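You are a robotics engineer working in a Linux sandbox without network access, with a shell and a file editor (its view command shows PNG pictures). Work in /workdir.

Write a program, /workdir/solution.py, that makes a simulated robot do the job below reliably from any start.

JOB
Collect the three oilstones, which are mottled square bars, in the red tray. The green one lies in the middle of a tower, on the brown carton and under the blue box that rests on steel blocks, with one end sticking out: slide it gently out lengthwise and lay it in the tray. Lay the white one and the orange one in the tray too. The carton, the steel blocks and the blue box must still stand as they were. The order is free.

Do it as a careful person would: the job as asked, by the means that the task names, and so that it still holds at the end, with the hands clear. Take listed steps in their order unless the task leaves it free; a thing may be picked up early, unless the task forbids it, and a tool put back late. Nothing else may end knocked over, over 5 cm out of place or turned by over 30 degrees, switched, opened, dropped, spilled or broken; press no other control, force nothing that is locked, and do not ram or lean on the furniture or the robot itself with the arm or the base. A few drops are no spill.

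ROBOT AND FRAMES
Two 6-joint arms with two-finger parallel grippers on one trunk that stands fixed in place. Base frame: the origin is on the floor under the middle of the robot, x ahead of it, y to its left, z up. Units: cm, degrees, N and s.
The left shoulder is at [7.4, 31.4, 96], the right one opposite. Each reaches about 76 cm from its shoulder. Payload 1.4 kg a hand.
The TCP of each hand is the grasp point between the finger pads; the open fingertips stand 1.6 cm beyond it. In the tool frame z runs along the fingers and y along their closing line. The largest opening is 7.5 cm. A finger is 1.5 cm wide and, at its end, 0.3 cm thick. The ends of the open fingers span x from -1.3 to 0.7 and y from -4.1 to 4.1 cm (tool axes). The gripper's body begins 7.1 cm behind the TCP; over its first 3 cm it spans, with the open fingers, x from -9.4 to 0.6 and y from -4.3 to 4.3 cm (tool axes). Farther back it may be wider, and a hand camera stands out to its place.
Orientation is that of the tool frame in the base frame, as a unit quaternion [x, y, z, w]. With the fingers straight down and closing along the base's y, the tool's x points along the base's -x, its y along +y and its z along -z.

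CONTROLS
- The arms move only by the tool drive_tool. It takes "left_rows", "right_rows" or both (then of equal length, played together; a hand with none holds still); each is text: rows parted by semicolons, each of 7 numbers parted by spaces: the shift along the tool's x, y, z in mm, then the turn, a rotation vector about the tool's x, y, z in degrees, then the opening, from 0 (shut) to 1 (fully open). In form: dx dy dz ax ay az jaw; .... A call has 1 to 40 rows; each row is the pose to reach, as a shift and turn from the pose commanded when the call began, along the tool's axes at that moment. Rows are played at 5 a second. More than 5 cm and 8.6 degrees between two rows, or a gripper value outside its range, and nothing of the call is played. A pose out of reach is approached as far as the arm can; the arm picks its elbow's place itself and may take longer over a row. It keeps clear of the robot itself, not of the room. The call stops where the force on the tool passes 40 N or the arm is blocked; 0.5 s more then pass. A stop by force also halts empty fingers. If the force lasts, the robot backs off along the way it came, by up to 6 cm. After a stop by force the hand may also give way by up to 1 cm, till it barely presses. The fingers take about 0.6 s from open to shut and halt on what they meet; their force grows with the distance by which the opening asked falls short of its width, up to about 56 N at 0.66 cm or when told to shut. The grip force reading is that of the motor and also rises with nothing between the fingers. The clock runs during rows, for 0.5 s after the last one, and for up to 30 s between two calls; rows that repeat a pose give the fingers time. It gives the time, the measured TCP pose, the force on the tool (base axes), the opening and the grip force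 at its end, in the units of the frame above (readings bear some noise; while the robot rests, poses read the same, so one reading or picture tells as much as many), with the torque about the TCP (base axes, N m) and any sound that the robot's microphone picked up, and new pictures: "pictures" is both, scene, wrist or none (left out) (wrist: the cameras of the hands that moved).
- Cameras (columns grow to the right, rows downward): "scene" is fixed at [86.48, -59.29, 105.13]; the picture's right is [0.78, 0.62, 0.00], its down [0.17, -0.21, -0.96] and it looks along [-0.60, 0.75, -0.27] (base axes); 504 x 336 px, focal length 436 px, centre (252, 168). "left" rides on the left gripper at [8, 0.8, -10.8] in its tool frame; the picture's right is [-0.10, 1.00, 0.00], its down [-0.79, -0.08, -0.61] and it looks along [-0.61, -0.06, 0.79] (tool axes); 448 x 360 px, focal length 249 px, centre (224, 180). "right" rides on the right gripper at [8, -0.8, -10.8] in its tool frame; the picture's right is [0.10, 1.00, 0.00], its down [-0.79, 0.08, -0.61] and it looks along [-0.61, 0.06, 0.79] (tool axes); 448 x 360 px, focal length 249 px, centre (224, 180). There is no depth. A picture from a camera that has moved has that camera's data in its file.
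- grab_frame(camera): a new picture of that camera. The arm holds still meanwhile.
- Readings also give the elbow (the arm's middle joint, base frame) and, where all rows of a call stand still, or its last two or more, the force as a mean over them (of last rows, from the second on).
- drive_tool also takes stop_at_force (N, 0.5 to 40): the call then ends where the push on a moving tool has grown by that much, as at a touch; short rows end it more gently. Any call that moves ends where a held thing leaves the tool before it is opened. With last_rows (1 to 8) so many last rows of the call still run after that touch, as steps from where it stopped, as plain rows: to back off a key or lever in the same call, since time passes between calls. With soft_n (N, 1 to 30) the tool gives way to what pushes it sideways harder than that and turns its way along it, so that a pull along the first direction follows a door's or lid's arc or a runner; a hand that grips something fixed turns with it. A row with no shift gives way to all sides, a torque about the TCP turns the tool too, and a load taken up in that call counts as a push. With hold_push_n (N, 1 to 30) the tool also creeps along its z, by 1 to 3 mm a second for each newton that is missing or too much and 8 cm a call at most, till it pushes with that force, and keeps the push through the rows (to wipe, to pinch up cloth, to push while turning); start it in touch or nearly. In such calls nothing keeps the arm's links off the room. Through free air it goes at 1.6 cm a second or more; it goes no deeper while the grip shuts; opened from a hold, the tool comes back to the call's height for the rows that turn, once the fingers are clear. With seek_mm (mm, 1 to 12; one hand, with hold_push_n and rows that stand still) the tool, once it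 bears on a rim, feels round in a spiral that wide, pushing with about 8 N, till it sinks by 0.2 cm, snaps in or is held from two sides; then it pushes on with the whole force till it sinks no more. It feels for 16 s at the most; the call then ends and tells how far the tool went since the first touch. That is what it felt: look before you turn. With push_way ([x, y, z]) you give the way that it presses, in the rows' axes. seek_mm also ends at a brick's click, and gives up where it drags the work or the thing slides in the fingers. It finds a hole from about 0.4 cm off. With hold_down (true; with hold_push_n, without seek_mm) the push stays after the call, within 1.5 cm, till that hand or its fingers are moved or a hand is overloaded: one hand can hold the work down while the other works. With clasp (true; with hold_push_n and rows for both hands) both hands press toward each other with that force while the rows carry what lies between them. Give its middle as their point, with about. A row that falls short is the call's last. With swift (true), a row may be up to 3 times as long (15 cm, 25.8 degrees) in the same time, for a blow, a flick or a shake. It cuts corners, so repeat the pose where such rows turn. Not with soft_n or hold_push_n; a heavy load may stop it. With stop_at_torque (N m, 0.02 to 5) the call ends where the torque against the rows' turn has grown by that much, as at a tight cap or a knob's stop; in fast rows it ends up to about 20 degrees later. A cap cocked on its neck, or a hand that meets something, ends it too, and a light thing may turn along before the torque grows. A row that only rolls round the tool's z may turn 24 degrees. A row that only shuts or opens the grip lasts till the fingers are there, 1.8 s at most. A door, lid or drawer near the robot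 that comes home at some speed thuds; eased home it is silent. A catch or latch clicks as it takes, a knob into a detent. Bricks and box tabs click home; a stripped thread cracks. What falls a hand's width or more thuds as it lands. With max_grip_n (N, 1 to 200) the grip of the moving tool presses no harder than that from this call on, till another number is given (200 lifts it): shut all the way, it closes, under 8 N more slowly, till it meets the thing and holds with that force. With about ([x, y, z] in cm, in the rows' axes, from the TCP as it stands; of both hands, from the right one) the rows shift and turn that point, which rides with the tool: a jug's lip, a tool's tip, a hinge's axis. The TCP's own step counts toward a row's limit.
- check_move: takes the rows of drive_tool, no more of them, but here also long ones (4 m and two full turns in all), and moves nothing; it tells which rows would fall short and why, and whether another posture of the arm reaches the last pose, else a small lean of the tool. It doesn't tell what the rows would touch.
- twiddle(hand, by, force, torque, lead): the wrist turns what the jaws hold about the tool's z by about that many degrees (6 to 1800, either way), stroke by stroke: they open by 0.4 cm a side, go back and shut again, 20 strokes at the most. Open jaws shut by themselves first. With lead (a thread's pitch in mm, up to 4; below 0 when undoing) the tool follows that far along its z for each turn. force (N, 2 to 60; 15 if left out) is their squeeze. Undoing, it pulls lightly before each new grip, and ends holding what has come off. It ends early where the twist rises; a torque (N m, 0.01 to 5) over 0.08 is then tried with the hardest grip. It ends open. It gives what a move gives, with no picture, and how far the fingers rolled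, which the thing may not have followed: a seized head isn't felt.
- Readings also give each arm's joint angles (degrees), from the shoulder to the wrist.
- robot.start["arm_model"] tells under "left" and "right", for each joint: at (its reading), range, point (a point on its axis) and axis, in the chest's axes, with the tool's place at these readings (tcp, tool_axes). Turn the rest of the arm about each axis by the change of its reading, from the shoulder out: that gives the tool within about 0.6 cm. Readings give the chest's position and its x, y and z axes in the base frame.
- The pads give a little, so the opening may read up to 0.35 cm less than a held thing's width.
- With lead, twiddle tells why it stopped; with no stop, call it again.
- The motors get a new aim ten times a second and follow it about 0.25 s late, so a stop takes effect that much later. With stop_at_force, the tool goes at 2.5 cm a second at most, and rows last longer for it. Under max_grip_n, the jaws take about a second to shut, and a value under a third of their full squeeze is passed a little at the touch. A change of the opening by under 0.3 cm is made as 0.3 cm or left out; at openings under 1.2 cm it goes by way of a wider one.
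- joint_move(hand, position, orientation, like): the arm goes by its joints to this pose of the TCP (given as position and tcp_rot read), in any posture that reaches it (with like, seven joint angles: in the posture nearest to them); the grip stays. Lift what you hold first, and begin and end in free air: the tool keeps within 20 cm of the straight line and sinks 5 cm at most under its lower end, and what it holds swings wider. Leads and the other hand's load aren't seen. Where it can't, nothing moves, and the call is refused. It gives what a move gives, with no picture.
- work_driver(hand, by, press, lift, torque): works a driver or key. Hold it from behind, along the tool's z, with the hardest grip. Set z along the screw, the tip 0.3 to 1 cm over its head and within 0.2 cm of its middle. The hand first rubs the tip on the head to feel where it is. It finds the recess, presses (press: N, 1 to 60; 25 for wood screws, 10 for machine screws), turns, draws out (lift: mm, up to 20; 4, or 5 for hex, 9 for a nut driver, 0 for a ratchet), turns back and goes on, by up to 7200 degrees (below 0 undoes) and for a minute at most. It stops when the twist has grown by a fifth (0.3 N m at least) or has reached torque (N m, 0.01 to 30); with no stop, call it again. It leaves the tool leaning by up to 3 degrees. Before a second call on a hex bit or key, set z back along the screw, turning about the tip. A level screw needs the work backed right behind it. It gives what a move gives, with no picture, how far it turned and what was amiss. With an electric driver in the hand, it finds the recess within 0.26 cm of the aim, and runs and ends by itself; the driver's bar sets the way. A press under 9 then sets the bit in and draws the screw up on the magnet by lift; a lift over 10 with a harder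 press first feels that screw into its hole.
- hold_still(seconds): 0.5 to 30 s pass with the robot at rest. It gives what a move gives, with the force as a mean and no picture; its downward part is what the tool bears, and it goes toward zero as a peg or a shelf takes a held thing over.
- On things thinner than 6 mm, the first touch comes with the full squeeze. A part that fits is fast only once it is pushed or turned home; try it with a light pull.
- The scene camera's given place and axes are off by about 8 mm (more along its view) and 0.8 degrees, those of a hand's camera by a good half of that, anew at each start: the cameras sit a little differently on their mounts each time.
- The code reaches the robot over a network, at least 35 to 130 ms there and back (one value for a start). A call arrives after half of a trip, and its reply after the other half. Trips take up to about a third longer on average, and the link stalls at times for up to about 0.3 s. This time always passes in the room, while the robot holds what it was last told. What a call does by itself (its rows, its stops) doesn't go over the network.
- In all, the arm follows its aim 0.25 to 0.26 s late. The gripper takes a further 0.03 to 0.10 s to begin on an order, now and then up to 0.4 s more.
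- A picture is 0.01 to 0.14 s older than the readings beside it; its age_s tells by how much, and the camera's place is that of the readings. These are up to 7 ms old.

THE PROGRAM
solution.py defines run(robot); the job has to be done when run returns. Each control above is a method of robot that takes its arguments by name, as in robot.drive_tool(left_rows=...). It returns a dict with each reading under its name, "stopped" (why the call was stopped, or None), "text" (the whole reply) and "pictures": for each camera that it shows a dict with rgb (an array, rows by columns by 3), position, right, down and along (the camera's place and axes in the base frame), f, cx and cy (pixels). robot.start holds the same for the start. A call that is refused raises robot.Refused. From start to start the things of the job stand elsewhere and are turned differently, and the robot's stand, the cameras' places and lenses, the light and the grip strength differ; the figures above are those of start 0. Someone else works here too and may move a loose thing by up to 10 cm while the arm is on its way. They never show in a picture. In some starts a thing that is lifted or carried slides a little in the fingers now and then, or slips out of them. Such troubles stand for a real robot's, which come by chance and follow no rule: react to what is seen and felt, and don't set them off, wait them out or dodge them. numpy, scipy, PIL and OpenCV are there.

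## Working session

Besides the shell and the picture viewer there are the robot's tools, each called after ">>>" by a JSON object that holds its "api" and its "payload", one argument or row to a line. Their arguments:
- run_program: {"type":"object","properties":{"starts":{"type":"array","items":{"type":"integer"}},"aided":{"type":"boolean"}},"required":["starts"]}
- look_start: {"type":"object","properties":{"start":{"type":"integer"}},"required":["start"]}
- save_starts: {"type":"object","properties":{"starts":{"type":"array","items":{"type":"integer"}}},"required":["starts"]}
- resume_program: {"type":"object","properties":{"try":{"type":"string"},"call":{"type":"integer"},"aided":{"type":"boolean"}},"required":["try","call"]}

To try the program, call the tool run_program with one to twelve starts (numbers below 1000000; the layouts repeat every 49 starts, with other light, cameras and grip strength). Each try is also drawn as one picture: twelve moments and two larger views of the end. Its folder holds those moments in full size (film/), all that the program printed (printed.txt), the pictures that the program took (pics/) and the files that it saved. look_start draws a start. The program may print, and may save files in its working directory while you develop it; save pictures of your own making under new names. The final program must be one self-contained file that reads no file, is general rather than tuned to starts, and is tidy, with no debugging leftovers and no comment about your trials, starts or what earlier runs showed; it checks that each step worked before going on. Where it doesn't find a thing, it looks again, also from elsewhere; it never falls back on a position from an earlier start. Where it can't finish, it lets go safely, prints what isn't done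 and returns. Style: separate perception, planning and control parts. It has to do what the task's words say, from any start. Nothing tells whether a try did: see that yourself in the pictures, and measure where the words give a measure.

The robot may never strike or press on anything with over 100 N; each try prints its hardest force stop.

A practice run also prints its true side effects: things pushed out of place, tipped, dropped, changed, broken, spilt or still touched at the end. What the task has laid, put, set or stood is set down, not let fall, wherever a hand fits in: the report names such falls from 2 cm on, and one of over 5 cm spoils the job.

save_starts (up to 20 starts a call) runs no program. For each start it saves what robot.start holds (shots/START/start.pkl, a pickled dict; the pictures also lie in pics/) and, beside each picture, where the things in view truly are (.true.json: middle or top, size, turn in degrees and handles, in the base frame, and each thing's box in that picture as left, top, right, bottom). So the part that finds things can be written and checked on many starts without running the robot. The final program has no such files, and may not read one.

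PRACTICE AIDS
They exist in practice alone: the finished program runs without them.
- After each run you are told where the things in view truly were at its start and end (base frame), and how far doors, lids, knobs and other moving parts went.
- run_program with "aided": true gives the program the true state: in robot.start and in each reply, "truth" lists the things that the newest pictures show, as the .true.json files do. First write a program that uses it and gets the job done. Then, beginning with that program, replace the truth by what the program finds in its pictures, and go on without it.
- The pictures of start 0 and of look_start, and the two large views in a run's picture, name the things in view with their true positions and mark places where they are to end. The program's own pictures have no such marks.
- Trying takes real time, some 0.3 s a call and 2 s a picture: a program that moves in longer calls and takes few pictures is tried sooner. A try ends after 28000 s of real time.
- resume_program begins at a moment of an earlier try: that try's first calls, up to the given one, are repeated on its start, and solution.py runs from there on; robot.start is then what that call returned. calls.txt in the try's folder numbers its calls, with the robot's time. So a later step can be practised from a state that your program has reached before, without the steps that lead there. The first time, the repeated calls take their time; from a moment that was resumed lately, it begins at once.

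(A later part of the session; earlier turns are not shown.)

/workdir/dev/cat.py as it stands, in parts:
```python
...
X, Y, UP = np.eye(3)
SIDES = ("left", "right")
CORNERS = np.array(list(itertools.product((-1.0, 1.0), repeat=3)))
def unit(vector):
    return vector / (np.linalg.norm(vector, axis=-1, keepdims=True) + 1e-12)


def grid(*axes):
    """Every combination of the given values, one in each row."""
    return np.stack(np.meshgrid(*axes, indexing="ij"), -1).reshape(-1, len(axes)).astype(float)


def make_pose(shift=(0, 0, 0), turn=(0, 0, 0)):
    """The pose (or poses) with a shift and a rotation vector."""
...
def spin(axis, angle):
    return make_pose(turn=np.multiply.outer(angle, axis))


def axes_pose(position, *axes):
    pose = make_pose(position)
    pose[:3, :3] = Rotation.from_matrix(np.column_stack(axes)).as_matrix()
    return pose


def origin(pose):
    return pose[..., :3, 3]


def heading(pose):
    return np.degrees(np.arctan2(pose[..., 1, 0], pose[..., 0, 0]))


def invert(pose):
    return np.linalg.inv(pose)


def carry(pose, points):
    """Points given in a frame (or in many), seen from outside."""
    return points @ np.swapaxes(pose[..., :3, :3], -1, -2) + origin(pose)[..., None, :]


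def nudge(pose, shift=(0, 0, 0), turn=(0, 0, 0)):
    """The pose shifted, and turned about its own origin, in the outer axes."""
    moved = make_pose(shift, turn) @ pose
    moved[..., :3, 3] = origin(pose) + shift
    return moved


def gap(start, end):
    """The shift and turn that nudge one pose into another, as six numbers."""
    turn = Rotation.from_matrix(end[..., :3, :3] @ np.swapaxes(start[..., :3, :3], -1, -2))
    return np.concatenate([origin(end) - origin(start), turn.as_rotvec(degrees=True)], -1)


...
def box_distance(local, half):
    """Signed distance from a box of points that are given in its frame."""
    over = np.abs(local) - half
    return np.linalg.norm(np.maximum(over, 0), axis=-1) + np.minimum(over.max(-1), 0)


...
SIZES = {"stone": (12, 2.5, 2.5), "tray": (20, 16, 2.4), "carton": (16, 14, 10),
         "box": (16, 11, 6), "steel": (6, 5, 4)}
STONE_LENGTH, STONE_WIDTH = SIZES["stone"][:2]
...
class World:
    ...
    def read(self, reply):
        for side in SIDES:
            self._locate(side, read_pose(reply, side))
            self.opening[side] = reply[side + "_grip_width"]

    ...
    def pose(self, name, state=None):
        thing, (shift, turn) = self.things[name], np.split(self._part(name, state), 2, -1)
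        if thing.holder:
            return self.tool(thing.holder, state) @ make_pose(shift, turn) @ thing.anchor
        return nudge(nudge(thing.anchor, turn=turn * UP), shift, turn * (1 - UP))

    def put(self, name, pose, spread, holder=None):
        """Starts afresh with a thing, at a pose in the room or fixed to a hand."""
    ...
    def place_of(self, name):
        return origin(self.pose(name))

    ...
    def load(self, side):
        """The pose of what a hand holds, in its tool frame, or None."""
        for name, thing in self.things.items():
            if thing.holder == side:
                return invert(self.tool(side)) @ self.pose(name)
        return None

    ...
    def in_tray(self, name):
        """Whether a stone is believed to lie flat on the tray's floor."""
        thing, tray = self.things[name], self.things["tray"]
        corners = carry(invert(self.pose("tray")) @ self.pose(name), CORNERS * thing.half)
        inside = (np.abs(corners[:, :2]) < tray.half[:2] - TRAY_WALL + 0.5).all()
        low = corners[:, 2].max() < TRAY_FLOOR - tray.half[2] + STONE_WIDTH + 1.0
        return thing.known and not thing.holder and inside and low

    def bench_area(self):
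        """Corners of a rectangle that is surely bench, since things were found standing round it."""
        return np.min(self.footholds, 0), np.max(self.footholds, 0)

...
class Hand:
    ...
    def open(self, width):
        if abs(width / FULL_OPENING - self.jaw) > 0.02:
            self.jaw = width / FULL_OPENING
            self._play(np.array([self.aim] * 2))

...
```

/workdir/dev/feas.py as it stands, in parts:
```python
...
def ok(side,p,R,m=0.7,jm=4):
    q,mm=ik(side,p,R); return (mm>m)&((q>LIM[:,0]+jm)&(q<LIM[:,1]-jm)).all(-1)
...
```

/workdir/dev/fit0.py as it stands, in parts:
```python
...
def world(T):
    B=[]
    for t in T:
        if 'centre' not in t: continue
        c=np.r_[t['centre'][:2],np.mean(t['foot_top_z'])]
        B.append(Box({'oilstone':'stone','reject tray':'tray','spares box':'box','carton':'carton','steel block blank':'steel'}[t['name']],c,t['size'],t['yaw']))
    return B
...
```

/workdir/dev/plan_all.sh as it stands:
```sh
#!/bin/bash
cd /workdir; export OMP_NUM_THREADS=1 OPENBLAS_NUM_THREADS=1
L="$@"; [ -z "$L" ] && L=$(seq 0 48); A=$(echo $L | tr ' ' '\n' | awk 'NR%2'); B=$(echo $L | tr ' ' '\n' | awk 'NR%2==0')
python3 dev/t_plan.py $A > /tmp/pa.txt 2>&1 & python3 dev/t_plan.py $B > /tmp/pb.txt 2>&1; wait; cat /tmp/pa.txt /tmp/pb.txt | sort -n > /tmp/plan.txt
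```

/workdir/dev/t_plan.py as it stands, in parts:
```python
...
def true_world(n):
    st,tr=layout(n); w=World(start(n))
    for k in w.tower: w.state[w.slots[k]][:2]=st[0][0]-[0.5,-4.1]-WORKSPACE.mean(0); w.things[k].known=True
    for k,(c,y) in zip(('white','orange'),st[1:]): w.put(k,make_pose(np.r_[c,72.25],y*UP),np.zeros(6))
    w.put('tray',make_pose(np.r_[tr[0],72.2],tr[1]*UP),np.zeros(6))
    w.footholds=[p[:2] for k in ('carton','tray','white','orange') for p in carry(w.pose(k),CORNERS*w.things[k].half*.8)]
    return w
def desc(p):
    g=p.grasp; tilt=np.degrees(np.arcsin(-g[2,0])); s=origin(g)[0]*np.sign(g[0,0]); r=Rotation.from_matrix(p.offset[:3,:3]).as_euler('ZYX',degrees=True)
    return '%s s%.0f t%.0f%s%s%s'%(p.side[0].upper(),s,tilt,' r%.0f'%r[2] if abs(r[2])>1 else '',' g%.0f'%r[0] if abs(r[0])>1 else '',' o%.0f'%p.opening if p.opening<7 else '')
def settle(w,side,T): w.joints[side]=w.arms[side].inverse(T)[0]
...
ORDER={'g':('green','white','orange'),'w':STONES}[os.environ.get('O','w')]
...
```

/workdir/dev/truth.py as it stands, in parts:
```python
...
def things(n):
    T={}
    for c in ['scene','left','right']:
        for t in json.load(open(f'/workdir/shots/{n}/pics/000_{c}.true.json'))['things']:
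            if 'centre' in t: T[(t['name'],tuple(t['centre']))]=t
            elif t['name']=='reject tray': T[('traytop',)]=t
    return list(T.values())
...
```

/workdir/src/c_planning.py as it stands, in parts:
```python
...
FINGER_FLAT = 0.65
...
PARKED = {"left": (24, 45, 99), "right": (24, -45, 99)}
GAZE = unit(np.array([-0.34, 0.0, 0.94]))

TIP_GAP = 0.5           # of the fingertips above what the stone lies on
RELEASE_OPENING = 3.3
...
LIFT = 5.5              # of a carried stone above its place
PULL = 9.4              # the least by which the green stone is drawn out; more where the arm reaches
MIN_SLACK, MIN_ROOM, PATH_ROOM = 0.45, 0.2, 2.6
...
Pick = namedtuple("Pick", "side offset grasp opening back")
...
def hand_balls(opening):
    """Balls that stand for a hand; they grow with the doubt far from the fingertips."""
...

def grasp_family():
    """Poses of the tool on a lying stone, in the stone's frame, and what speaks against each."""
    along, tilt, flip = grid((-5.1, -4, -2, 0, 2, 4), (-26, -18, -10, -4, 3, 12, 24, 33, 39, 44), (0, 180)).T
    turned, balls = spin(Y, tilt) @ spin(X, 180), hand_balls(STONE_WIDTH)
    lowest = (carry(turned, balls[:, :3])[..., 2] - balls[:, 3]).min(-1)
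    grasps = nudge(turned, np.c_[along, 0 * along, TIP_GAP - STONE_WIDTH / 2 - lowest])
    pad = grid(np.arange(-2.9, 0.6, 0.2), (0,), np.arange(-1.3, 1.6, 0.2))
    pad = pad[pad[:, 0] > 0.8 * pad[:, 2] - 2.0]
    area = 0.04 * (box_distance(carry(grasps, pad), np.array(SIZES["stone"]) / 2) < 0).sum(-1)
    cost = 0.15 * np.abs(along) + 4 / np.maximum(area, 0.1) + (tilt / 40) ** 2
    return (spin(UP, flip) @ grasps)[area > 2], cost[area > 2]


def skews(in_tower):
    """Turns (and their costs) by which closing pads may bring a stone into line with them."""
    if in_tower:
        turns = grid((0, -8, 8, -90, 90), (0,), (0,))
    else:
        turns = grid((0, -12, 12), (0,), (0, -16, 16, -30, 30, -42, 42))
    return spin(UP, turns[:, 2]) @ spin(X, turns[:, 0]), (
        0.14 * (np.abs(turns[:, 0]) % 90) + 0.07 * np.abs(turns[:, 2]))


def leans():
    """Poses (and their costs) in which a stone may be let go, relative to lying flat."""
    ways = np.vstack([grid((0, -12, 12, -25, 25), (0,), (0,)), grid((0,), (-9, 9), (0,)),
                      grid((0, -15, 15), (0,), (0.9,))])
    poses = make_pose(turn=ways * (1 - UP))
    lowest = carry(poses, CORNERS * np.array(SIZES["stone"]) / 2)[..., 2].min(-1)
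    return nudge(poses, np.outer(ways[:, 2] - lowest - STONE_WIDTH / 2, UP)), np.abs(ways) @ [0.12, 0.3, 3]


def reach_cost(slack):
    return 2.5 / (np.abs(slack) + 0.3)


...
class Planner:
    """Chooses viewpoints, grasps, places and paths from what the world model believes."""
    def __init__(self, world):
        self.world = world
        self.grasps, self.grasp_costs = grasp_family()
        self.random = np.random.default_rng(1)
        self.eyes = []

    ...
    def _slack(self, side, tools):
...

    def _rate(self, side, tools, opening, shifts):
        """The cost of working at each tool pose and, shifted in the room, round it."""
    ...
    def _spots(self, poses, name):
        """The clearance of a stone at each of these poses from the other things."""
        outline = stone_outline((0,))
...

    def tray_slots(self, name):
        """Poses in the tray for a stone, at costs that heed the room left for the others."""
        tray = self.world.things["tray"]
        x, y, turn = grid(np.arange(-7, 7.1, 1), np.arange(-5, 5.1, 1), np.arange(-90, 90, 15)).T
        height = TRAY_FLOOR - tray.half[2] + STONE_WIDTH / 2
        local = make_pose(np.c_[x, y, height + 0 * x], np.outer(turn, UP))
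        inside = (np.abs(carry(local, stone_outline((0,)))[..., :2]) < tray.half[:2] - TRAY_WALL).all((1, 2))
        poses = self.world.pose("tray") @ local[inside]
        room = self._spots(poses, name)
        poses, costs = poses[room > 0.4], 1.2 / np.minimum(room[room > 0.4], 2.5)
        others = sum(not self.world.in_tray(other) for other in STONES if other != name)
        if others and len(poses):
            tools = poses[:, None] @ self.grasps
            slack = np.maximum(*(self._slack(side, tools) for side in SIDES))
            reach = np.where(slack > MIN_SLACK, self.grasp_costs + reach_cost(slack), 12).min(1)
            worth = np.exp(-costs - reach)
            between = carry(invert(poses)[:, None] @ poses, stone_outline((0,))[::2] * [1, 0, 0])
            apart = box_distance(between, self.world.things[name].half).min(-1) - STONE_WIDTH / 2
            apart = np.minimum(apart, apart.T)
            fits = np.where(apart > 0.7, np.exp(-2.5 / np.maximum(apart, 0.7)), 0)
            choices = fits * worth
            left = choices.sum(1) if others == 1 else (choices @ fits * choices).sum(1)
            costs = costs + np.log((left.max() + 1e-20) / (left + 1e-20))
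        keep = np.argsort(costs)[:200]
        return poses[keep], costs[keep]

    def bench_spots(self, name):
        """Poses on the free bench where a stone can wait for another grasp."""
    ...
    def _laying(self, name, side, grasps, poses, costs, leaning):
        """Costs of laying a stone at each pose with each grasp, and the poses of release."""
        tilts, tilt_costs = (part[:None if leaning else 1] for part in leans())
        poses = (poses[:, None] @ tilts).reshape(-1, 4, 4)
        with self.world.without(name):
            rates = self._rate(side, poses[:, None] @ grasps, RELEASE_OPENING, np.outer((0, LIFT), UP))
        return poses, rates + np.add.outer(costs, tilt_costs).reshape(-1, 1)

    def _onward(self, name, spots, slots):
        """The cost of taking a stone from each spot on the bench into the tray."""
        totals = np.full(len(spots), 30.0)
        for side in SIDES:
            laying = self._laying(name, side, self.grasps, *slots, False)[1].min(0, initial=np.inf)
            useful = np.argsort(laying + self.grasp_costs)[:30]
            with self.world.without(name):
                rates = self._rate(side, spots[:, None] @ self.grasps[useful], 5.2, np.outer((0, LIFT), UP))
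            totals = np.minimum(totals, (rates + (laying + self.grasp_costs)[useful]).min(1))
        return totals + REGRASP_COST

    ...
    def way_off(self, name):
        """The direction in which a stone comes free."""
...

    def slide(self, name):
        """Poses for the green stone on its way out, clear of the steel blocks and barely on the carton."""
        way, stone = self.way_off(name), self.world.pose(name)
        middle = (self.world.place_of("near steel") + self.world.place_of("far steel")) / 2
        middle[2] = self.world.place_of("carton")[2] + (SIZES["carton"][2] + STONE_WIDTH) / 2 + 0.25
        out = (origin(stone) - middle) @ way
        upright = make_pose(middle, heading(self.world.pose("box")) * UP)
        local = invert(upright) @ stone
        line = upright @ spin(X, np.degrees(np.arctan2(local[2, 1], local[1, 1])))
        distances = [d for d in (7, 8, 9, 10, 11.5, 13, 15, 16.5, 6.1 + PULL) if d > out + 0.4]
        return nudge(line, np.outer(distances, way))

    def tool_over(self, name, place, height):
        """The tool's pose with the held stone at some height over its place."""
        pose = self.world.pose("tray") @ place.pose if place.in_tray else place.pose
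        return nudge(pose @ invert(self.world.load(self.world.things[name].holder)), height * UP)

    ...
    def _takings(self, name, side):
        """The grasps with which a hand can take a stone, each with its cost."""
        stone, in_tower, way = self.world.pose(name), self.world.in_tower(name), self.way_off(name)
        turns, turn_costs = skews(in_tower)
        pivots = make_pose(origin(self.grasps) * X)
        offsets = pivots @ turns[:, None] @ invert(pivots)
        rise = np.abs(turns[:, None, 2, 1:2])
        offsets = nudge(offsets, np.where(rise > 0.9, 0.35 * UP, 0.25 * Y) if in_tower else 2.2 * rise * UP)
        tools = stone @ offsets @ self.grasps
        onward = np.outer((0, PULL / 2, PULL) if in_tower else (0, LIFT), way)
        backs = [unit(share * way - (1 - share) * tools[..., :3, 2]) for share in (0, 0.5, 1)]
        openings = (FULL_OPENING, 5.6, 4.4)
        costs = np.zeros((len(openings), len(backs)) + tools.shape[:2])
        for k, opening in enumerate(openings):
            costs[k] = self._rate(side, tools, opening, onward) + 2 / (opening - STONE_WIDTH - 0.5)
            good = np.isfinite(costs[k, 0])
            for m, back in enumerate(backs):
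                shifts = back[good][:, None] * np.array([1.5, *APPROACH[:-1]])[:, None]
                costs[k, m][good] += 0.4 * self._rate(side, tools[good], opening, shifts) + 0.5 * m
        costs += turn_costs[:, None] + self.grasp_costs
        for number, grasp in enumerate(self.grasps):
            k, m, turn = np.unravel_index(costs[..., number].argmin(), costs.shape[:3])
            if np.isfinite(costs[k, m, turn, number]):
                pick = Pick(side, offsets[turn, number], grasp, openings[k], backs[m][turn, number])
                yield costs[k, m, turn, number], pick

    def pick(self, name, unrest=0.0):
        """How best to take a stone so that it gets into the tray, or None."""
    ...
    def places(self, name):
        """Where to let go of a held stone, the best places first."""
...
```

```bash
cd /workdir; export OMP_NUM_THREADS=1 OPENBLAS_NUM_THREADS=1; python3 - <<'E'
p='/workdir/src/c_planning.py'; s=open(p).read()
a=s.index("def grasp_family"); b=s.index("def leans")
s=s[:a]+'''def grasp_family():
    """Poses of the tool on a lying stone, in its frame; where along it the pads bear; and costs."""
    along, tilt = np.vstack([grid((-4, -2, 0, 2, 4), (-26, -14, 0, 12, 24, 33, 39, 44)),
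                             grid((-5.15,), (-26, -18, -10, -5, 0)), [[-5.35, -3], [-5.6, 0]],
                             grid((3, 5.2), (39, 44, 49))]).T
    turned, balls = spin(Y, tilt) @ spin(X, 180), hand_balls(STONE_WIDTH)
    lowest = (carry(turned, balls[:, :3])[..., 2] - balls[:, 3]).min(-1)
    grasps = nudge(turned, np.c_[along, 0 * along, TIP_GAP - STONE_WIDTH / 2 - lowest])
    pad = grid(np.arange(-2.95, FINGER_FLAT, 0.1), (0,), np.arange(-1.3, 1.6, 0.1))
    pad = carry(grasps, pad[pad[:, 0] > 0.8 * pad[:, 2] - 2.0])
    touching = box_distance(pad, np.array(SIZES["stone"]) / 2) < 0
    middle = (pad[..., 0] * touching).sum(-1) / touching.sum(-1)
    cost = 0.15 * np.abs(middle) + 4 / (0.01 * touching.sum(-1) - 1) + (tilt / 38) ** 2
    return np.vstack([grasps, spin(UP, 180) @ grasps]), np.r_[middle, -middle], np.r_[cost, cost]


def skews(in_tower, pivots):
    """How closing pads may turn a stone into line with them, round each pivot; with costs."""
    if in_tower:
        roll, turn = grid((0, -8, 8, -90, 90), (0,)).T[..., None]
        shifts = np.where(np.abs(roll[..., None]) == 90, 0.35 * UP, 0.25 * Y)
    else:
        roll, turn = grid((0, -11, 11, -20, 20), (0, -16, 16, -30, 30, -42, 42)).T[..., None]
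        shifts = 0.035 * np.abs(roll[..., None]) * UP
    centres = make_pose(np.outer(pivots, X))
    offsets = nudge(centres @ spin(UP, turn) @ spin(X, roll) @ invert(centres), shifts)
    both_bear = np.abs(pivots) + STONE_WIDTH / 2 * np.tan(np.radians(np.abs(turn))) < 5.6
    return offsets, np.where(both_bear, 0.16 * (np.abs(roll) % 90) + 0.08 * np.abs(turn), np.inf)


'''+s[b:]
s=s.replace("self.grasps, self.grasp_costs = grasp_family()","self.grasps, self.pivots, self.grasp_costs = grasp_family()")
a=s.index("        turns, turn_costs = skews(in_tower)"); b=s.index("        tools = stone @ offsets @ self.grasps")
s=s[:a]+'''        offsets, skew_costs = skews(in_tower, self.pivots)
        if not in_tower:
            swept = self._spots(stone @ offsets, name)
            skew_costs[1:] += np.where(swept[1:] > 0.8, 0, np.inf)
'''+s[b:]
s=s.replace("costs += turn_costs[:, None] + self.grasp_costs","costs += skew_costs + self.grasp_costs")
open(p,'w').write(s)
E
python3 - <<'E'
exec(open('/workdir/dev/t_plan.py').read().split("if __name__")[0])
g,p,c=grasp_family(); print('; '.join('%s p%.1f c%.1f'%(desc(Pick('l',np.eye(4),a,7.5,0))[2:],b,d) for a,b,d in list(zip(g,p,c))[:len(g)//2]))
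E
time dev/plan_all.sh; cat /tmp/plan.txt | sed 's/ o6//g; s/ | /|/g' | cut -c1-200
```

```text
s-4 t-26 p-4.4 c2.2; s-4 t-14 p-4.4 c2.0; s-4 t-0 p-4.5 c2.0; s-4 t12 p-4.5 c2.4; s-4 t24 p-4.5 c2.8; s-4 t33 p-4.5 c3.2; s-4 t39 p-4.5 c3.5; s-4 t44 p-4.5 c3.7; s-2 t-26 p-2.7 c1.8; s-2 t-14 p-2.5 c1.7; s-2 t-0 p-2.5 c1.6; s-2 t12 p-2.5 c2.1; s-2 t24 p-2.5 c2.5; s-2 t33 p-2.5 c2.9; s-2 t39 p-2.5 c3.2; s-2 t44 p-2.5 c3.4; s0 t-26 p-0.7 c1.5; s0 t-14 p-0.5 c1.4; s0 t-0 p-0.5 c1.3; s0 t12 p-0.5 c1.8; s0 t24 p-0.5 c2.2; s0 t33 p-0.5 c2.6; s0 t39 p-0.5 c2.9; s0 t44 p-0.5 c3.1; s2 t-26 p1.3 c1.6; s2 t-14 p1.5 c1.5; s2 t-0 p1.5 c1.5; s2 t12 p1.5 c1.9; s2 t24 p1.5 c2.4; s2 t33 p1.5 c2.8; s2 t39 p1.5 c3.0; s2 t44 p1.5 c3.2; s4 t-26 p3.3 c1.9; s4 t-14 p3.5 c1.8; s4 t-0 p3.5 c1.8; s4 t12 p3.5 c2.2; s4 t24 p3.5 c2.7; s4 t33 p3.5 c3.1; s4 t39 p3.5 c3.3; s4 t44 p3.5 c3.5; s-5 t-26 p-5.1 c3.1; s-5 t-18 p-5.1 c3.0; s-5 t-10 p-5.2 c2.9; s-5 t-5 p-5.2 c2.9; s-5 t-0 p-5.3 c2.8; s-5 t-3 p-5.4 c3.4; s-6 t-0 p-5.5 c4.8; s3 t39 p2.5 c3.2; s3 t44 p2.5 c3.4; s3 t49 p2.5 c3.6; s5 t39 p4.7 c3.6; s5 t44 p4.7 c3.8; s5 t49 p4.7 c4.1
0 ok  5s w:L s-0 t12>T 8|o:R s0 t33>T 6|g:L s-4 t-0>T 12
1 ok  9s w:R s0 t33>T 7|o:R s4 t-0 g-16>T 9|g:R s-5 t-5 r-90>(41,-40) 21|g:R s4 t12>T 7
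2 ok  6s w:L s0 t-0>T 9|o:R s2 t12>T 6|g:L s-4 t-14>T 10
3 ok  8s w:L s0 t24>T 6|o:R s0 t-0 g-30>T 9|g:L s-4 t-0>T l12 10
4 ok  7s w:L s-2 t33 g16>T 11|o:R s2 t24>T 8|g:R s-5 t-10 r-90>T l9 d0.9 18
5 ok  5s w:L s3 t49 o4>T 12|o:R s0 t-0>T 8|g:R s-5 t-5 r-90>T l25 15
6 ok  4s w:L s2 t12>T 10|o:R s-0 t39 o4>T 10|g:L s-5 t-0 r-8>T l25 15
7 ok  13s w:L s5 t49>T 9|o:R s2 t24>(48,-11) 18|o:L s5 t44>T 8|g:L s-5 t-10 r-90>(48,9) 23|g:R s5 t39>T 8
8 ok  9s w:R s2 t39>T 9|o:R s2 t44>T 8|g:L s-5 t-5 r-90>(49,16) 20|g:R s3 t44>T 8
9 ok  14s w:L s-0 t-0 r11>(49,5) 18|w:R s2 t44>T 7|o:R s5 t39 g30>T 11|g:R s-5 t-5 r-90>(51,-29) 21|g:R s2 t33>T 8
10 ok  9s w:L s5 t49>T 11|o:R s5 t49>T 10|g:L s-5 t-10 r-90>(46,9) 26|g:L s5 t49>T 10
11 ok  7s w:L s2 t-0 r-11 g-16>T 10|o:R s2 t12 g30>T 12|g:L s-4 t-0>T 8
12 ok  7s w:R s2 t24>T 7|o:R s0 t12>T 7|g:R s-6 t-0 r-90>T 16
13 ok  9s w:L s5 t49>T 10|o:R s3 t49>T 8|g:L s-5 t-10 r-90>(43,16) 22|g:R s2 t44>T 8
14 ok  4s w:R s3 t49>T 9|o:R s0 t39 r11 g-16>T 11|g:L s-5 t-5 r-90>T l25 16
15 ok  11s w:R s2 t24>T 8|o:R s2 t44>T 8|g:R s-5 t-5 r-90>(40,-12) 20|g:L s-0 t44>T 7
16 ok  6s w:L s-0 t12>T 7|o:R s2 t12>T 6|g:L s-5 t-0 r-8>T 15
17 ok  10s w:R s2 t44 r-11 g16>T 12|o:R s0 t33>T 8|g:R s-5 t-10 r-90>(45,-19) 21|g:R s2 t33>T 7
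18 ok  8s w:L s2 t24>T 6|o:R s5 t39>T 8|g:L s-4 t-0>(47,18) 24|g:L s-4 t33 o4>T 11
19 ok  10s w:L s0 t33>T 8|o:R s2 t39>T 7|g:R s-5 t-10 r-90>(36,-21) 20|g:R s2 t33>T 7
20 ok  17s w:L s0 t33>T 7|o:R s-0 t24>(36,2) 17|o:L s2 t24>T 7|g:R s-5 t-5 r-90>(36,-4) 20|g:R s0 t24>T 7
21 ok  4s w:L s4 t24 r-20>T 13|o:R s-0 t-14>T 6|g:L s5 t39>T 12
22 ok  8s w:L s5 t49>T 9|o:R s5 t49>T 10|g:L s-5 t-5 r-90>(54,25) 24|g:L s5 t49>T 11
23 ok  5s w:R s0 t-14 r-11>T 9|o:R s-0 t12>T 7|g:R s-5 t-5 r-90>T 11
24 ok  5s w:L s4 t33>T 7|o:L s-2 t-0 r-20 g16>T 14|g:L s-5 t-0 r-8>T l9 d0.9 15
25 ok  4s w:R s2 t24>T 8|o:R s2 t-0>T 6|g:R s5 t49>T 12
26 BAD 3s w: NOPLACE|o:R s5 t49 g30>T 13|g:L s-5 t-3 r-90>(65,13) l12 34|g:R s5 t49>T 11
27 ok  4s w:L s-2 t-14>T 12|o:R s-0 t44 g30>T 12|g:L s-4 t-14>T 12
28 ok  4s w:L s-0 t44>T 9|o:R s4 t24>T 10|g:L s-5 t-10 r-90>T l9 d0.9 16
29 ok  8s w:R s4 t24>T 7|o:R s0 t12>T 6|g:R s5 t49>(44,-33) 20|g:R s0 t-0>T 6
30 ok  6s w:R s3 t49>T l25 14|o:R s3 t49>T 8|g:L s-5 t-5 r-90>(53,4) 21|g:R s2 t39>T 7
31 ok  13s w:R s2 t33>T 7|o:R s2 t24>(46,-25) 18|o:R s0 t12>T 8|g:L s-5 t-10 r-90>(44,4) 26|g:R s4 t24>T 7
32 ok  6s w:L s2 t39>T 7|o:R s-5 t-3>T 13|g:R s-5 t-10 r-90>T l12 15
33 ok  6s w:R s2 t12>T 7|o:R s-0 t12 g16>T 9|g:R s5 t44>T 10
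34 ok  10s w:L s2 t-26 r11>(55,2) l12 21|w:R s4 t44>T 8|o:R s0 t24>(56,-36) 19|o:R s5 t39>T 9|g:R s-5 t-5 r-90>(55,-34) 21|g:R s5 t39>T 8
35 ok  4s w:L s2 t33>T 7|o:R s5 t39>T 9|g:L s-5 t-18 r-8>T 13
36 ok  3s w:R s5 t44>T 11|o:R s2 t-0>T 6|g:R s5 t44>T 11
37 ok  7s w:L s5 t49 o4>T 11|o:R s-0 t-0>T 6|g:R s-5 t-5 r-90>T l9 d0.9 13
38 ok  6s w:R s0 t24>T 7|o:R s-0 t-14>T 6|g:L s-4 t-14>T 10
39 ok  5s w:L s2 t12>T 8|o:R s2 t33>T 7|g:L s-5 t-0 r-8>T 14
40 ok  5s w:R s2 t33>T 7|o:R s0 t-0 g42>T 14|g:R s-5 t-3 r-90>T l9 d0.9 16
41 ok  5s w:L s4 t39>T l12 9|o:R s4 t24 r-11 g-30>T 13|g:L s-4 t-14>T 10
42 ok  5s w:R s-2 t-14>T 9|o:R s4 t-0>T 8|g:R s5 t44>T l12 12
43 ok  6s w:R s5 t44>T 11|o:R s2 t24>T 7|g:R s-5 t-5 r-90>(48,-32) 20|g:R s2 t24>T 6
44 ok  6s w:L s2 t39 r-20 g-30>T 16|o:R s2 t24>T 8|g:L s-5 t-10 r-90>(55,15) 21|g:L s2 t44>T 7
45 ok  5s w:R s3 t49 g16>T 11|o:R s3 t49>T 8|g:L s-5 t-10 r-90>T l15 d1.2 21
46 ok  8s w:L s4 t12>T 6|o:R s-0 t12>T 6|g:L s-4 t-0>T 8
47 ok  2s w:R s2 t39>T 8|o:R s0 t-0 r20>T 10|g:R s-5 t-10 r-90>T l9 d0.9 13
48 ok  8s w:R s5 t39>T 7|o:R s0 t12 g16>T 10|g:R s-5 t-10 r-90>(48,-24) 21|g:R s4 t24>T 8
real	2m52.472s
user	5m26.625s
sys	0m5.045s
```

```bash
cd /workdir; export OMP_NUM_THREADS=1 OPENBLAS_NUM_THREADS=1; cat > dev/t_dbg.py <<'E'
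exec(open('/workdir/dev/t_plan.py').read().split("if __name__")[0])
def upto(n,target):
    w=true_world(n); P=Planner(w)
    for name in ORDER:
        if name==target: return w,P
        while not w.in_tray(name):
            p=P.pick(name); T=w.pose(name)@p.offset@p.grasp; settle(w,p.side,T); w.put(name,T@invert(p.grasp),np.zeros(6),p.side); w.opening[p.side]=2.5
            pl=P.places(name); q=w.pose("tray")@pl[0].pose if pl[0].in_tray else pl[0].pose; print(name,gap(np.eye(4),pl[0].pose))
            w.put(name,make_pose(np.r_[origin(q)[:2],72.75 if pl[0].in_tray else 72.25],heading(q)*UP),np.zeros(6))
for a in sys.argv[1:]:
    n,name=a.split(':'); w,P=upto(int(n),name); slots=P.tray_slots(name); print(a,'tray',origin(w.pose('tray')),heading(w.pose('tray')),'slots',len(slots[0]),slots[1][[0,len(slots[1])//2,-1]])
    for side in SIDES:
        op=list(P._takings(name,side))
        if not op: continue
        G=np.array([p.grasp for _,p in op]); poses,c=P._laying(name,side,G,*slots,False); c2=P._laying(name,side,G,*slots,True)[1].min(0); tot=np.array([x for x,_ in op])+c2
        for i in np.argsort(np.minimum(tot,99)+.01*np.array([x for x,_ in op]))[:4]: print('  ',desc(op[i][1]),'take %.1f lay %.1f lean %.1f'%(op[i][0],c[:,i].min(),c2[i]))
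E
python3 dev/t_dbg.py 31:orange 20:orange 7:orange 34:orange 26:white 9:white
```

```text
white [0.   0.   0.55 0.   0.   0.  ]
31:orange tray [54.8 -9.1 72.2] -125.99999999994544 slots 30 [0.87 1.79 3.09]
   R s2 t24 take 4.1 lay inf lean inf
   R s-0 t24 take 4.2 lay inf lean inf
   R s-0 t33 take 4.2 lay inf lean inf
   R s4 t24 take 4.3 lay inf lean inf
white [1.   0.   0.55 0.   0.   0.  ]
20:orange tray [55.5 -2.1 72.2] -176.9999999999971 slots 33 [ 0.87  1.5  45.85]
   L s5 t49 o6 take 8.8 lay inf lean inf
   L s3 t49 g-16 o6 take 9.1 lay inf lean inf
   L s4 t44 g-16 o6 take 9.6 lay inf lean inf
   L s5 t44 g-16 o6 take 9.6 lay inf lean inf
   R s-2 t12 g-42 take 11.8 lay inf lean 6.5
   R s4 t44 o6 take 6.0 lay inf lean 54.7
   R s4 t39 o6 take 5.7 lay inf lean 55.1
   R s5 t39 o6 take 6.2 lay inf lean 54.8
white [-1.    0.    0.55  0.    0.    0.  ]
7:orange tray [68.1 -4.9 72.2] -15.999999999941256 slots 33 [ 0.87  1.85 44.44]
   R s-0 t24 r11 g42 take 13.8 lay inf lean 8.7
   R s2 t24 take 4.2 lay inf lean inf
   R s0 t33 take 4.3 lay inf lean inf
   R s0 t24 take 4.3 lay inf lean inf
white [54.73  3.07 72.25  0.    0.   86.11]
white [ 0.   -0.    0.55  0.    0.   -0.  ]
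34:orange tray [ 68.2 -13.9  72.2] -7.999999999942333 slots 30 [0.87 1.86 3.16]
   R s-0 t24 r11 g42 take 14.2 lay inf lean 7.5
   R s2 t24 take 4.2 lay inf lean inf
   R s0 t33 take 4.3 lay inf lean inf
   R s2 t33 take 4.4 lay inf lean inf
26:white tray [70.  -8.5 72.2] -9.999999999942126 slots 200 [ 1.26  9.19 38.91]
   L s5 t49 r20 o6 take 11.8 lay inf lean inf
9:white tray [ 67.5 -13.   72.2] 33.99999999993679 slots 200 [ 1.26  8.67 40.37]
   L s5 t44 r20 g16 o6 take 12.0 lay inf lean 19.2
   L s5 t49 r20 g16 o6 take 11.9 lay 21.1 lean 21.1
   L s4 t44 r20 g16 o6 take 12.4 lay inf lean 22.7
   L s-0 t-0 r11 take 4.6 lay inf lean inf
   R s-4 t33 r20 g30 o6 take 13.8 lay inf lean 7.7
   R s-2 t24 r20 g30 o6 take 13.7 lay inf lean 13.3
   R s2 t33 r11 take 6.7 lay inf lean 20.8
   R s4 t24 r11 take 7.0 lay inf lean 20.7
```

```bash
cd /workdir; export OMP_NUM_THREADS=1 OPENBLAS_NUM_THREADS=1; python3 - <<'E'
exec(open('/workdir/dev/t_plan.py').read().split("if __name__")[0])
w=true_world(26); P=Planner(w); p=P.pick('white'); print(desc(p),P.cost,w.bench_area())
for k in range(3):
    sp,c=P.bench_spots('white'); poses,cc=P._laying('white','left',p.grasp[None],sp,c,True); ok=np.isfinite(cc[:,0]); print(len(sp),ok.sum(),np.c_[origin(poses[ok]),heading(poses[ok])][:4], (P._slack('left',sp@p.grasp)>.45).sum(), (P._slack('left',sp@spin(UP,180)@p.grasp)>.45).sum())
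E
```

```text
L s5 t49 r20 o6 52.14325565645149 (array([ 61.01, -38.86]), array([82.24, 36.86]))
218 4 [[62.66 12.83 72.66 85.75]
 [62.22 14.39 72.66 85.93]
 [62.7  18.13 72.66 88.1 ]
 [63.3   9.53 72.66 89.22]] 0 99
200 3 [[ 62.81  29.89  72.66  89.98]
 [ 63.47  17.59  72.66  89.52]
 [ 63.29  32.19  72.66 -88.9 ]] 0 105
209 3 [[63.35 15.93 72.66 86.89]
 [63.08 12.98 72.66 89.43]
 [62.84 10.65 72.66 85.63]] 0 109
```

```bash
cd /workdir; export OMP_NUM_THREADS=1 OPENBLAS_NUM_THREADS=1; python3 - <<'E'
p='/workdir/src/c_planning.py'; s=open(p).read()
s=s.replace("    return np.vstack([grasps, spin(UP, 180) @ grasps]), np.r_[middle, -middle], np.r_[cost, cost]\n","    return grasps, middle, cost\n")
a=s.index("def skews"); b=s.index("def reach_cost")
s=s[:a]+'''def skews(in_tower, pivots):
    """How closing pads may turn a stone into line with them, round each pivot; with costs."""
    if in_tower:
        roll, turn, flip = grid((0, -8, 8, -90, 90), (0,), (0, 180)).T[..., None]
        shifts = np.where(np.abs(roll[..., None]) == 90, 0.35 * UP, 0.25 * Y)
    else:
        roll, turn, flip = grid((0, -11, 11, -20, 20), (0, -16, 16, -30, 30, -42, 42), (0, 180)).T[..., None]
        shifts = 0.035 * np.abs(roll[..., None]) * UP
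    centres = make_pose(np.outer(pivots, X))
    offsets = nudge(spin(UP, flip) @ centres @ spin(UP, turn) @ spin(X, roll) @ invert(centres), shifts)
    both_bear = np.abs(pivots) + STONE_WIDTH / 2 * np.tan(np.radians(np.abs(turn))) < 5.6
    return offsets, np.where(both_bear, 0.16 * (np.abs(roll) % 90) + 0.08 * np.abs(turn), np.inf)


def leans(leaning):
    """Poses (and their costs) in which a stone may be let go, relative to lying flat."""
    ways = np.vstack([grid((0, -12, 12, -25, 25), (0,), (0,)), grid((0,), (-9, 9), (0,)),
                      grid((0, -15, 15), (0,), (0.9,))])[:None if leaning else 1]
    poses = make_pose(turn=ways * (1 - UP))
    lowest = carry(poses, CORNERS * np.array(SIZES["stone"]) / 2)[..., 2].min(-1)
    poses = nudge(poses, np.outer(ways[:, 2] - lowest - STONE_WIDTH / 2, UP))
    return (FLIPS[:, None] @ poses).reshape(-1, 4, 4), np.tile(np.abs(ways) @ [0.14, 0.35, 3], 2)


'''+s[b:]
s=s.replace("GAZE = unit(np.array([-0.34, 0.0, 0.94]))\n","GAZE = unit(np.array([-0.34, 0.0, 0.94]))\nFLIPS = spin(UP, (0, 180))\n")
s=s.replace("tilts, tilt_costs = (part[:None if leaning else 1] for part in leans())","tilts, tilt_costs = leans(leaning)")
s=s.replace('''            tools = poses[:, None] @ self.grasps
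            slack = np.maximum(*(self._slack(side, tools) for side in SIDES))
''','''            tools = poses[:, None] @ FLIPS[:, None, None] @ self.grasps
            slack = np.maximum(*(self._slack(side, tools).max(0) for side in SIDES))
''')
s=s.replace('''                rates = self._rate(side, spots[:, None] @ self.grasps[useful], 5.2, np.outer((0, LIFT), UP))
            totals = np.minimum(totals, (rates + (laying + self.grasp_costs)[useful]).min(1))''','''                tools = spots[:, None] @ FLIPS[:, None, None] @ self.grasps[useful]
                rates = self._rate(side, tools, 5.6, np.outer((0, LIFT), UP)).min(0)
            totals = np.minimum(totals, (rates + (laying + self.grasp_costs)[useful]).min(1))''')
s=s.replace("np.argsort(laying + self.grasp_costs)[:30]","np.argsort(laying + self.grasp_costs)[:20]")
s=s.replace("skew_costs[1:] += np.where(swept[1:] > 0.8, 0, np.inf)","skew_costs[2:] += np.where(swept[2:] > 0.8, 0, np.inf)")
a=s.index("    def slide("); b=s.index("    def tool_over(")
s=s[:a]+'''    def slide(self, name):
        """Poses for the green stone on its way out, clear of the steel blocks and barely off the carton."""
        way, stone, side = self.way_off(name), self.world.pose(name), self.world.things[name].holder
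        middle = (self.world.place_of("near steel") + self.world.place_of("far steel")) / 2
        middle[2] = self.world.place_of("carton")[2] + (SIZES["carton"][2] + STONE_WIDTH) / 2 + 0.3
        along = way * np.sign(way @ stone[:3, 0])
        across = unit(stone[:3, 1] - along * (along @ stone[:3, 1]))
        line = axes_pose(middle + STONE_OFFSET * way, along, across, np.cross(along, across))
        pulls = np.array([1, 2, 3, 4.5, 6, 7.7, PULL, PULL + 1.3, PULL + 2.6])
        poses = nudge(line, np.outer(pulls, way))
        wanted = (pulls <= PULL) | (self._slack(side, poses @ invert(self.world.load(side))) > 1.5)
        return poses[wanted & (pulls > (origin(stone) - origin(line)) @ way + 0.4)]

'''+s[b:]
s=s.replace("PULL = 9.4  ","STONE_OFFSET = 6.1      # of the green stone's middle from that of the steel blocks, lengthwise\nPULL = 9.4  ")
open(p,'w').write(s)
E
time dev/plan_all.sh; cat /tmp/plan.txt | sed 's/ o6//g; s/ | /|/g; s/t-0/t0/g; s/s-0/s0/g' | cut -c1-200
```

```text
0 ok  5s w:L s2 t12 g180>T 6|o:R s0 t-26 g180>T 7|g:L s5 t44 r8 g180>T 15
1 ok  10s w:R s0 t33>T 7|o:R s2 t24 g180>T 7|g:R s-5 t-5 r-90>(39,-26) 20|g:R s2 t12>T 7
2 ok  8s w:L s0 t39>T 7|o:R s4 t0>T 7|g:R s-5 t-5 r-90>T 12
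3 ok  8s w:L s0 t24>T 6|o:R s0 t12 g180>T 6|g:L s-4 t-14>T 10
4 ok  7s w:R s5 t39 g180>T 10|o:R s2 t24 g180>T 7|g:R s-5 t-10 r-90>T l9 d0.9 19
5 ok  10s w:R s4 t44 r-11>T 10|o:R s4 t12>T 7|g:R s-5 t-5 r-90>(45,-25) 21|g:R s2 t24>T 7
6 ok  8s w:L s2 t24>T 7|o:R s0 t33 g180 o4>T 9|g:L s-5 t-3 r-8>T l15 d1.2 19
7 ok  9s w:L s5 t49 g180>T 9|o:R s5 t39>T 9|g:L s-5 t-10 r-90>(49,13) 23|g:L s5 t44 g180>T 9
8 ok  8s w:R s2 t39 g180>T 8|o:R s2 t44>T 8|g:L s-5 t-5 r-90>(46,13) 20|g:R s2 t39 g180>T 7
9 ok  8s w:R s3 t49>T 8|o:R s5 t39>T 8|g:R s-5 t-5 r-90>(48,-29) 21|g:R s4 t33 g180>T 8
10 ok  9s w:R s5 t49>T 10|o:R s5 t49 g180>T l12 13|g:L s-5 t-10 r-90>(51,16) 24|g:L s5 t49 g180>T 9
11 ok  8s w:L s2 t0 r-11 g-16>T 10|o:R s4 t12>T 7|g:L s-4 t0>T 8
12 ok  7s w:R s2 t24 g180>T 7|o:R s0 t12>T 7|g:R s-6 t0 r-90>T 16
13 ok  9s w:L s5 t49>T 10|o:R s3 t49>T 8|g:L s-5 t-10 r-90>(44,14) 21|g:R s2 t44 g180>T 7
14 ok  8s w:R s5 t49>T 8|o:R s5 t44 g-30>T 11|g:L s-5 t-10 r-90>(48,13) 21|g:R s2 t33 g180>T 7
15 ok  7s w:R s2 t24 g180>T 8|o:R s2 t33>T 7|g:R s-5 t-10 r-90>T l15 d1.2 18
16 ok  9s w:L s2 t12 g180>T 6|o:R s0 t0 g180>T 7|g:L s-5 t0 r-8>T l15 d1.2 22
17 ok  9s w:R s2 t44 r-11 g16>T 12|o:R s0 t33>T 8|g:R s-5 t-10 r-90>(44,-22) 21|g:R s2 t39>T 7
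18 ok  8s w:L s2 t24>T 6|o:R s5 t39>T 8|g:L s-4 t0>(48,22) 18|g:L s0 t33 g180>T 7
19 ok  12s w:R s2 t33>T 7|o:R s2 t33 g180>T 7|g:R s-5 t-10 r-90>(39,-7) 19|g:L s2 t33 g180>T 6
20 ok  13s w:R s2 t33 g180>T 7|o:R s2 t24 g180>T 8|g:R s-5 t-5 r-90>(36,-7) 20|g:L s4 t24 g180>T 7
21 ok  4s w:L s4 t24 r-20>T 12|o:R s0 t24 g180>T 7|g:L s5 t39 g180>T 12
22 ok  6s w:L s5 t49>T 9|o:R s5 t49>T 10|g:L s-5 t-5 r-90>(54,15) 23|g:R s5 t49 g180>T 10
23 ok  4s w:R s0 t-14 r-11>T 9|o:R s2 t12 g180>T 7|g:R s-5 t-5 r-90>T 11
24 ok  4s w:L s4 t33>T 7|o:R s4 t24 g180>T 7|g:L s-5 t0 r-8>T 13
25 ok  5s w:R s2 t24>T 6|o:R s2 t0>T 6|g:R s5 t49 g180>T 12
26 ok  2s w:L s5 t49 r20>T 17|o:R s4 t44 g-150>T 12|g:L s-5 t-3 r-90>(64,11) l25 30|g:R s5 t49 r11 g180>T 12
27 ok  5s w:L s-2 t39>T 8|o:R s5 t39>T 8|g:L s5 t39 g180>T 11
28 ok  3s w:L s0 t44 g180>T 9|o:R s2 t39>T 7|g:L s-5 t-10 r-90>T l15 d1.2 17
29 ok  5s w:R s4 t24>T 7|o:R s0 t12>T 6|g:R s5 t49 g180>T 10
30 ok  7s w:R s3 t49>T 9|o:R s3 t49 g180>T 9|g:L s-5 t-5 r-90>(52,2) 22|g:R s3 t44>T 8
31 ok  7s w:R s2 t33>T 7|o:R s4 t24 g180>T 7|g:L s-5 t-10 r-90>T l25 17
32 ok  6s w:L s2 t39 g180>T 7|o:R s2 t33>T 8|g:R s-5 t-10 r-90>T l12 16
33 ok  6s w:R s2 t12>T 6|o:R s0 t24>T 7|g:R s5 t44 g180>T 10
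34 ok  5s w:R s3 t49>T 8|o:R s5 t39>T 8|g:R s-5 t-10 r-90>(56,-31) 21|g:R s5 t39 g180>T 8
35 ok  4s w:L s2 t33 g180>T 7|o:R s5 t39>T 9|g:L s-5 t-18 r-8>T 13
36 ok  4s w:R s5 t44 g180>T 8|o:R s4 t0 g180>T 6|g:R s5 t49 g180>T 10
37 ok  7s w:L s5 t49 g180 o4>T 11|o:R s0 t0 g180>T 6|g:R s-5 t-3 r-90>T 14
38 ok  11s w:R s2 t12>T 6|o:R s2 t12 g180>T 7|g:L s-4 t0>(39,5) 18|g:R s2 t12 g180>T 7
39 ok  5s w:L s2 t12 g180>T 6|o:R s4 t12>T 7|g:L s-5 t0 r-8>T l12 15
40 ok  5s w:R s2 t33>T 7|o:R s0 t12 g180>T 6|g:R s-5 t-5 r-90>T l9 d0.9 14
41 ok  5s w:L s4 t39 g180>T 9|o:R s2 t33>T 8|g:L s-4 t0>T 10
42 ok  4s w:R s4 t12 r-11 g180>T 8|o:R s4 t0 g180>T 7|g:R s5 t44 g180>T 10
43 ok  8s w:R s5 t49 g180>T 9|o:R s2 t24 g180>T 7|g:R s-5 t-5 r-90>(46,-26) 19|g:R s2 t24>T 6
44 ok  6s w:L s2 t39 r20 g150>T 16|o:R s2 t24 g180>T 8|g:L s-5 t-10 r-90>(55,15) 21|g:L s2 t44 g180>T 7
45 ok  9s w:L s3 t49 g180>T 9|o:R s0 t-26 g180>T l25 18|g:R s-5 t-10 r-90>(41,-11) 23|g:L s5 t44>T 8
46 ok  8s w:L s4 t12 g180>T 6|o:R s0 t12 g180>T 6|g:L s-4 t0>T 8
47 ok  8s w:R s2 t39 g180>T 7|o:R s0 t0 r20>T 11|g:R s-5 t-10 r-90>(46,8) 22|g:L s4 t24>T 7
48 ok  10s w:R s5 t39>T 7|o:R s4 t24 g180>T 7|g:R s-5 t-10 r-90>(44,-25) 20|g:R s4 t12>T 7
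real	2m53.463s
user	5m35.283s
sys	0m6.632s
```

```bash
cd /workdir; sed -i "s/r=Rotation.from_matrix(p.offset\[:3,:3\]).as_euler('ZYX',degrees=True)/r=Rotation.from_matrix(p.offset[:3,:3]).as_euler('ZYX',degrees=True); r[0]=(r[0]+90)%180-90/" dev/t_plan.py; O=g dev/plan_all.sh; cat /tmp/plan.txt | sed 's/ o6//g; s/ | /|/g; s/t-0/t0/g; s/s-0/s0/g; s/ ok *[0-9]*s//' | cut -c1-200
```

```text
0 g:L s-4 t0>T 14|w:L s0 t12>T 7|o:R s2 t33>T 6
1 g:R s-5 t-3 r-90>T 16|w:R s0 t-26>T 7|o:R s0 t12>T 5
2 g:L s-4 t0>T 10|w:L s0 t39>T 8|o:R s2 t0>T 6
3 g:L s-4 t0>T 8|w:L s0 t12>T 7|o:R s0 t12>T 6
4 g:R s-5 t-10 r-90>T l12 12|w:R s5 t39>T 10|o:R s2 t33>T 8
5 g:L s-5 t0 r-8>T l12 15|w:R s3 t49>T 9|o:R s2 t24>T 7
6 g:L s-5 t0 r-8>T 16|w:L s2 t12>T 8|o:R s0 t39 o4>T 10
7 g:L s-5 t-10 r-90>(48,4) 23|g:R s5 t49>T 8|w:L s5 t44>T 9|o:R s5 t39>T 8
8 g:L s-5 t-5 r-90>(45,16) 21|g:R s3 t44>T 8|w:R s2 t39>T 8|o:R s2 t44>T 7
9 g:R s-5 t-5 r-90>(49,-18) 21|g:R s2 t39>T 8|w:R s5 t39>T 9|o:R s4 t33>T 8
10 g:L s-5 t-10 r-90>(48,34) 25|g:L s5 t49>T 11|w:R s5 t49>T 11|o:R s5 t49>T 11
11 g:L s-4 t0>T 8|w:L s0 t0 r-11>T 9|o:R s4 t12>T 7
12 g:R s-6 t0 r-90>T 15|w:R s4 t24>T 8|o:R s4 t0>T 6
13 g:L s-5 t-10 r-90>(51,1) 23|g:R s3 t49>T 9|w:L s5 t49>T 10|o:R s2 t44>T 7
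14 g:L s-5 t-10 r-90>T l9 d0.9 17|w:R s3 t49>T 9|o:R s-2 t-14 r-20>T 10
15 BAD 17s g:R s-5 t-5 r-90>T l12 17|w:R s2 t24>T 10|o:R s2 t12>(44,-27) 40|o:R s0 t0>(39,-24) 39|o:R s0 t0>(39,-28) 39
16 g:L s-5 t0 r-8>T 16|w:L s0 t12>T 8|o:R s2 t12>T 8
17 g:R s-5 t-10 r-90>T l12 16|w:R s0 t44 r-11 g16>T 13|o:R s-4 t-26>T 9
18 g:L s-4 t0>T 12|w:L s2 t33>T 7|o:R s3 t49>T l12 12
19 g:R s-5 t-10 r-90>T l25 15|w:L s0 t44>T 9|o:R s5 t39>T 10
20 g:R s-5 t-3 r-90>T 17|w:R s2 t33>T 8|o:R s0 t39>T 8
21 g:L s-4 t0>T l12 11|w:L s-4 t12>T l12 11|o:R s4 t33>T 8
22 g:L s-5 t-5 r-90>(55,28) 23|g:L s5 t49>T 10|w:L s5 t49>T l12 13|o:R s3 t49>T 8
23 g:R s-5 t-5 r-90>T 11|w:R s0 t-14 r-11>T 9|o:R s4 t12>T 6
24 g:L s-5 t0 r-8>T 14|w:L s4 t33>T 8|o:R s2 t33>T 8
25 g:R s5 t49>T 11|w:R s4 t24>T 7|o:R s2 t0>T 6
26 g:L s-5 t-3 r-90>(63,31) l12 32 !R2|g:L s5 t49 r-11>T 14|w:L s5 t49 r20>T l12 20|o:R s0 t39 r-11 g16>T l9 d0.9 44
27 g:L s5 t39>T 11|w:L s0 t24>T 8|o:R s4 t33>T 8
28 g:L s-5 t-5 r-90>T l12 16|w:L s2 t39>T 12|o:R s3 t49>T 11
29 g:R s5 t49>T 10|w:R s4 t24>T 7|o:R s0 t0>T 6
30 g:L s-5 t-5 r-90>(54,21) 25|g:R s3 t49>T 11|w:R s4 t44>T 8|o:R s3 t49>T 8
31 g:L s-5 t-10 r-90>T l25 18|w:R s2 t33>T 7|o:R s-4 t33>T l9 d0.9 12
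32 g:R s-5 t-10 r-90>T 13|w:L s2 t39>T 8|o:R s-5 t-3>T 15
33 g:R s5 t44>T 10|w:R s4 t12>T 7|o:R s2 t12>T 6
34 g:R s-5 t-10 r-90>(56,-28) 21|g:R s2 t44>T 8|w:R s5 t44>T 8|o:R s5 t39>T 8
35 g:L s-5 t-18 r-8>T 13|w:L s2 t24>T 8|o:R s5 t39>T 10
36 g:R s5 t49>T 10|w:R s5 t39>T 8|o:R s0 t0>T 6
37 g:L s-4 t0>T l12 11|w:R s4 t39 r-11>T 11|o:R s0 t0>T l9 d0.9 39
38 g:L s-4 t-14>T 12|w:R s2 t12>T 7|o:R s0 t-14>T 6
39 g:L s-5 t0 r-8>T 14|w:L s2 t12>T 6|o:R s0 t24>T 6
40 g:R s-5 t-3 r-90>T 13|w:R s2 t33>T 8|o:R s0 t0>T 5
41 g:L s-4 t0>T l12 10|w:L s5 t39>T 10|o:R s4 t24>T 7
42 g:R s5 t44>T 10|w:R s4 t12 r-11>T 9|o:R s4 t0>T 7
43 g:R s-5 t-5 r-90>T l25 17|w:L s5 t49>T 9|o:R s4 t-14>T l12 8
44 g:L s-5 t-10 r-90>T l25 18|w:L s5 t49 r20 g-30>T 18|o:R s5 t39>T 11
45 g:R s-5 t-10 r-90>T l25 18|w:L s3 t49>T 9|o:R s0 t-26>(44,-7) 18|o:L s5 t39>T 8
46 g:L s-4 t0>T 8|w:L s4 t12>T 7|o:R s0 t12>T 6
47 g:R s-5 t-10 r-90>T d0.9 15|w:L s2 t33>T 7|o:R s0 t0 r20>T 10
48 g:R s-5 t-10 r-90>T d0.9 17|w:R s5 t39>T 8|o:R s2 t12>T 6
```

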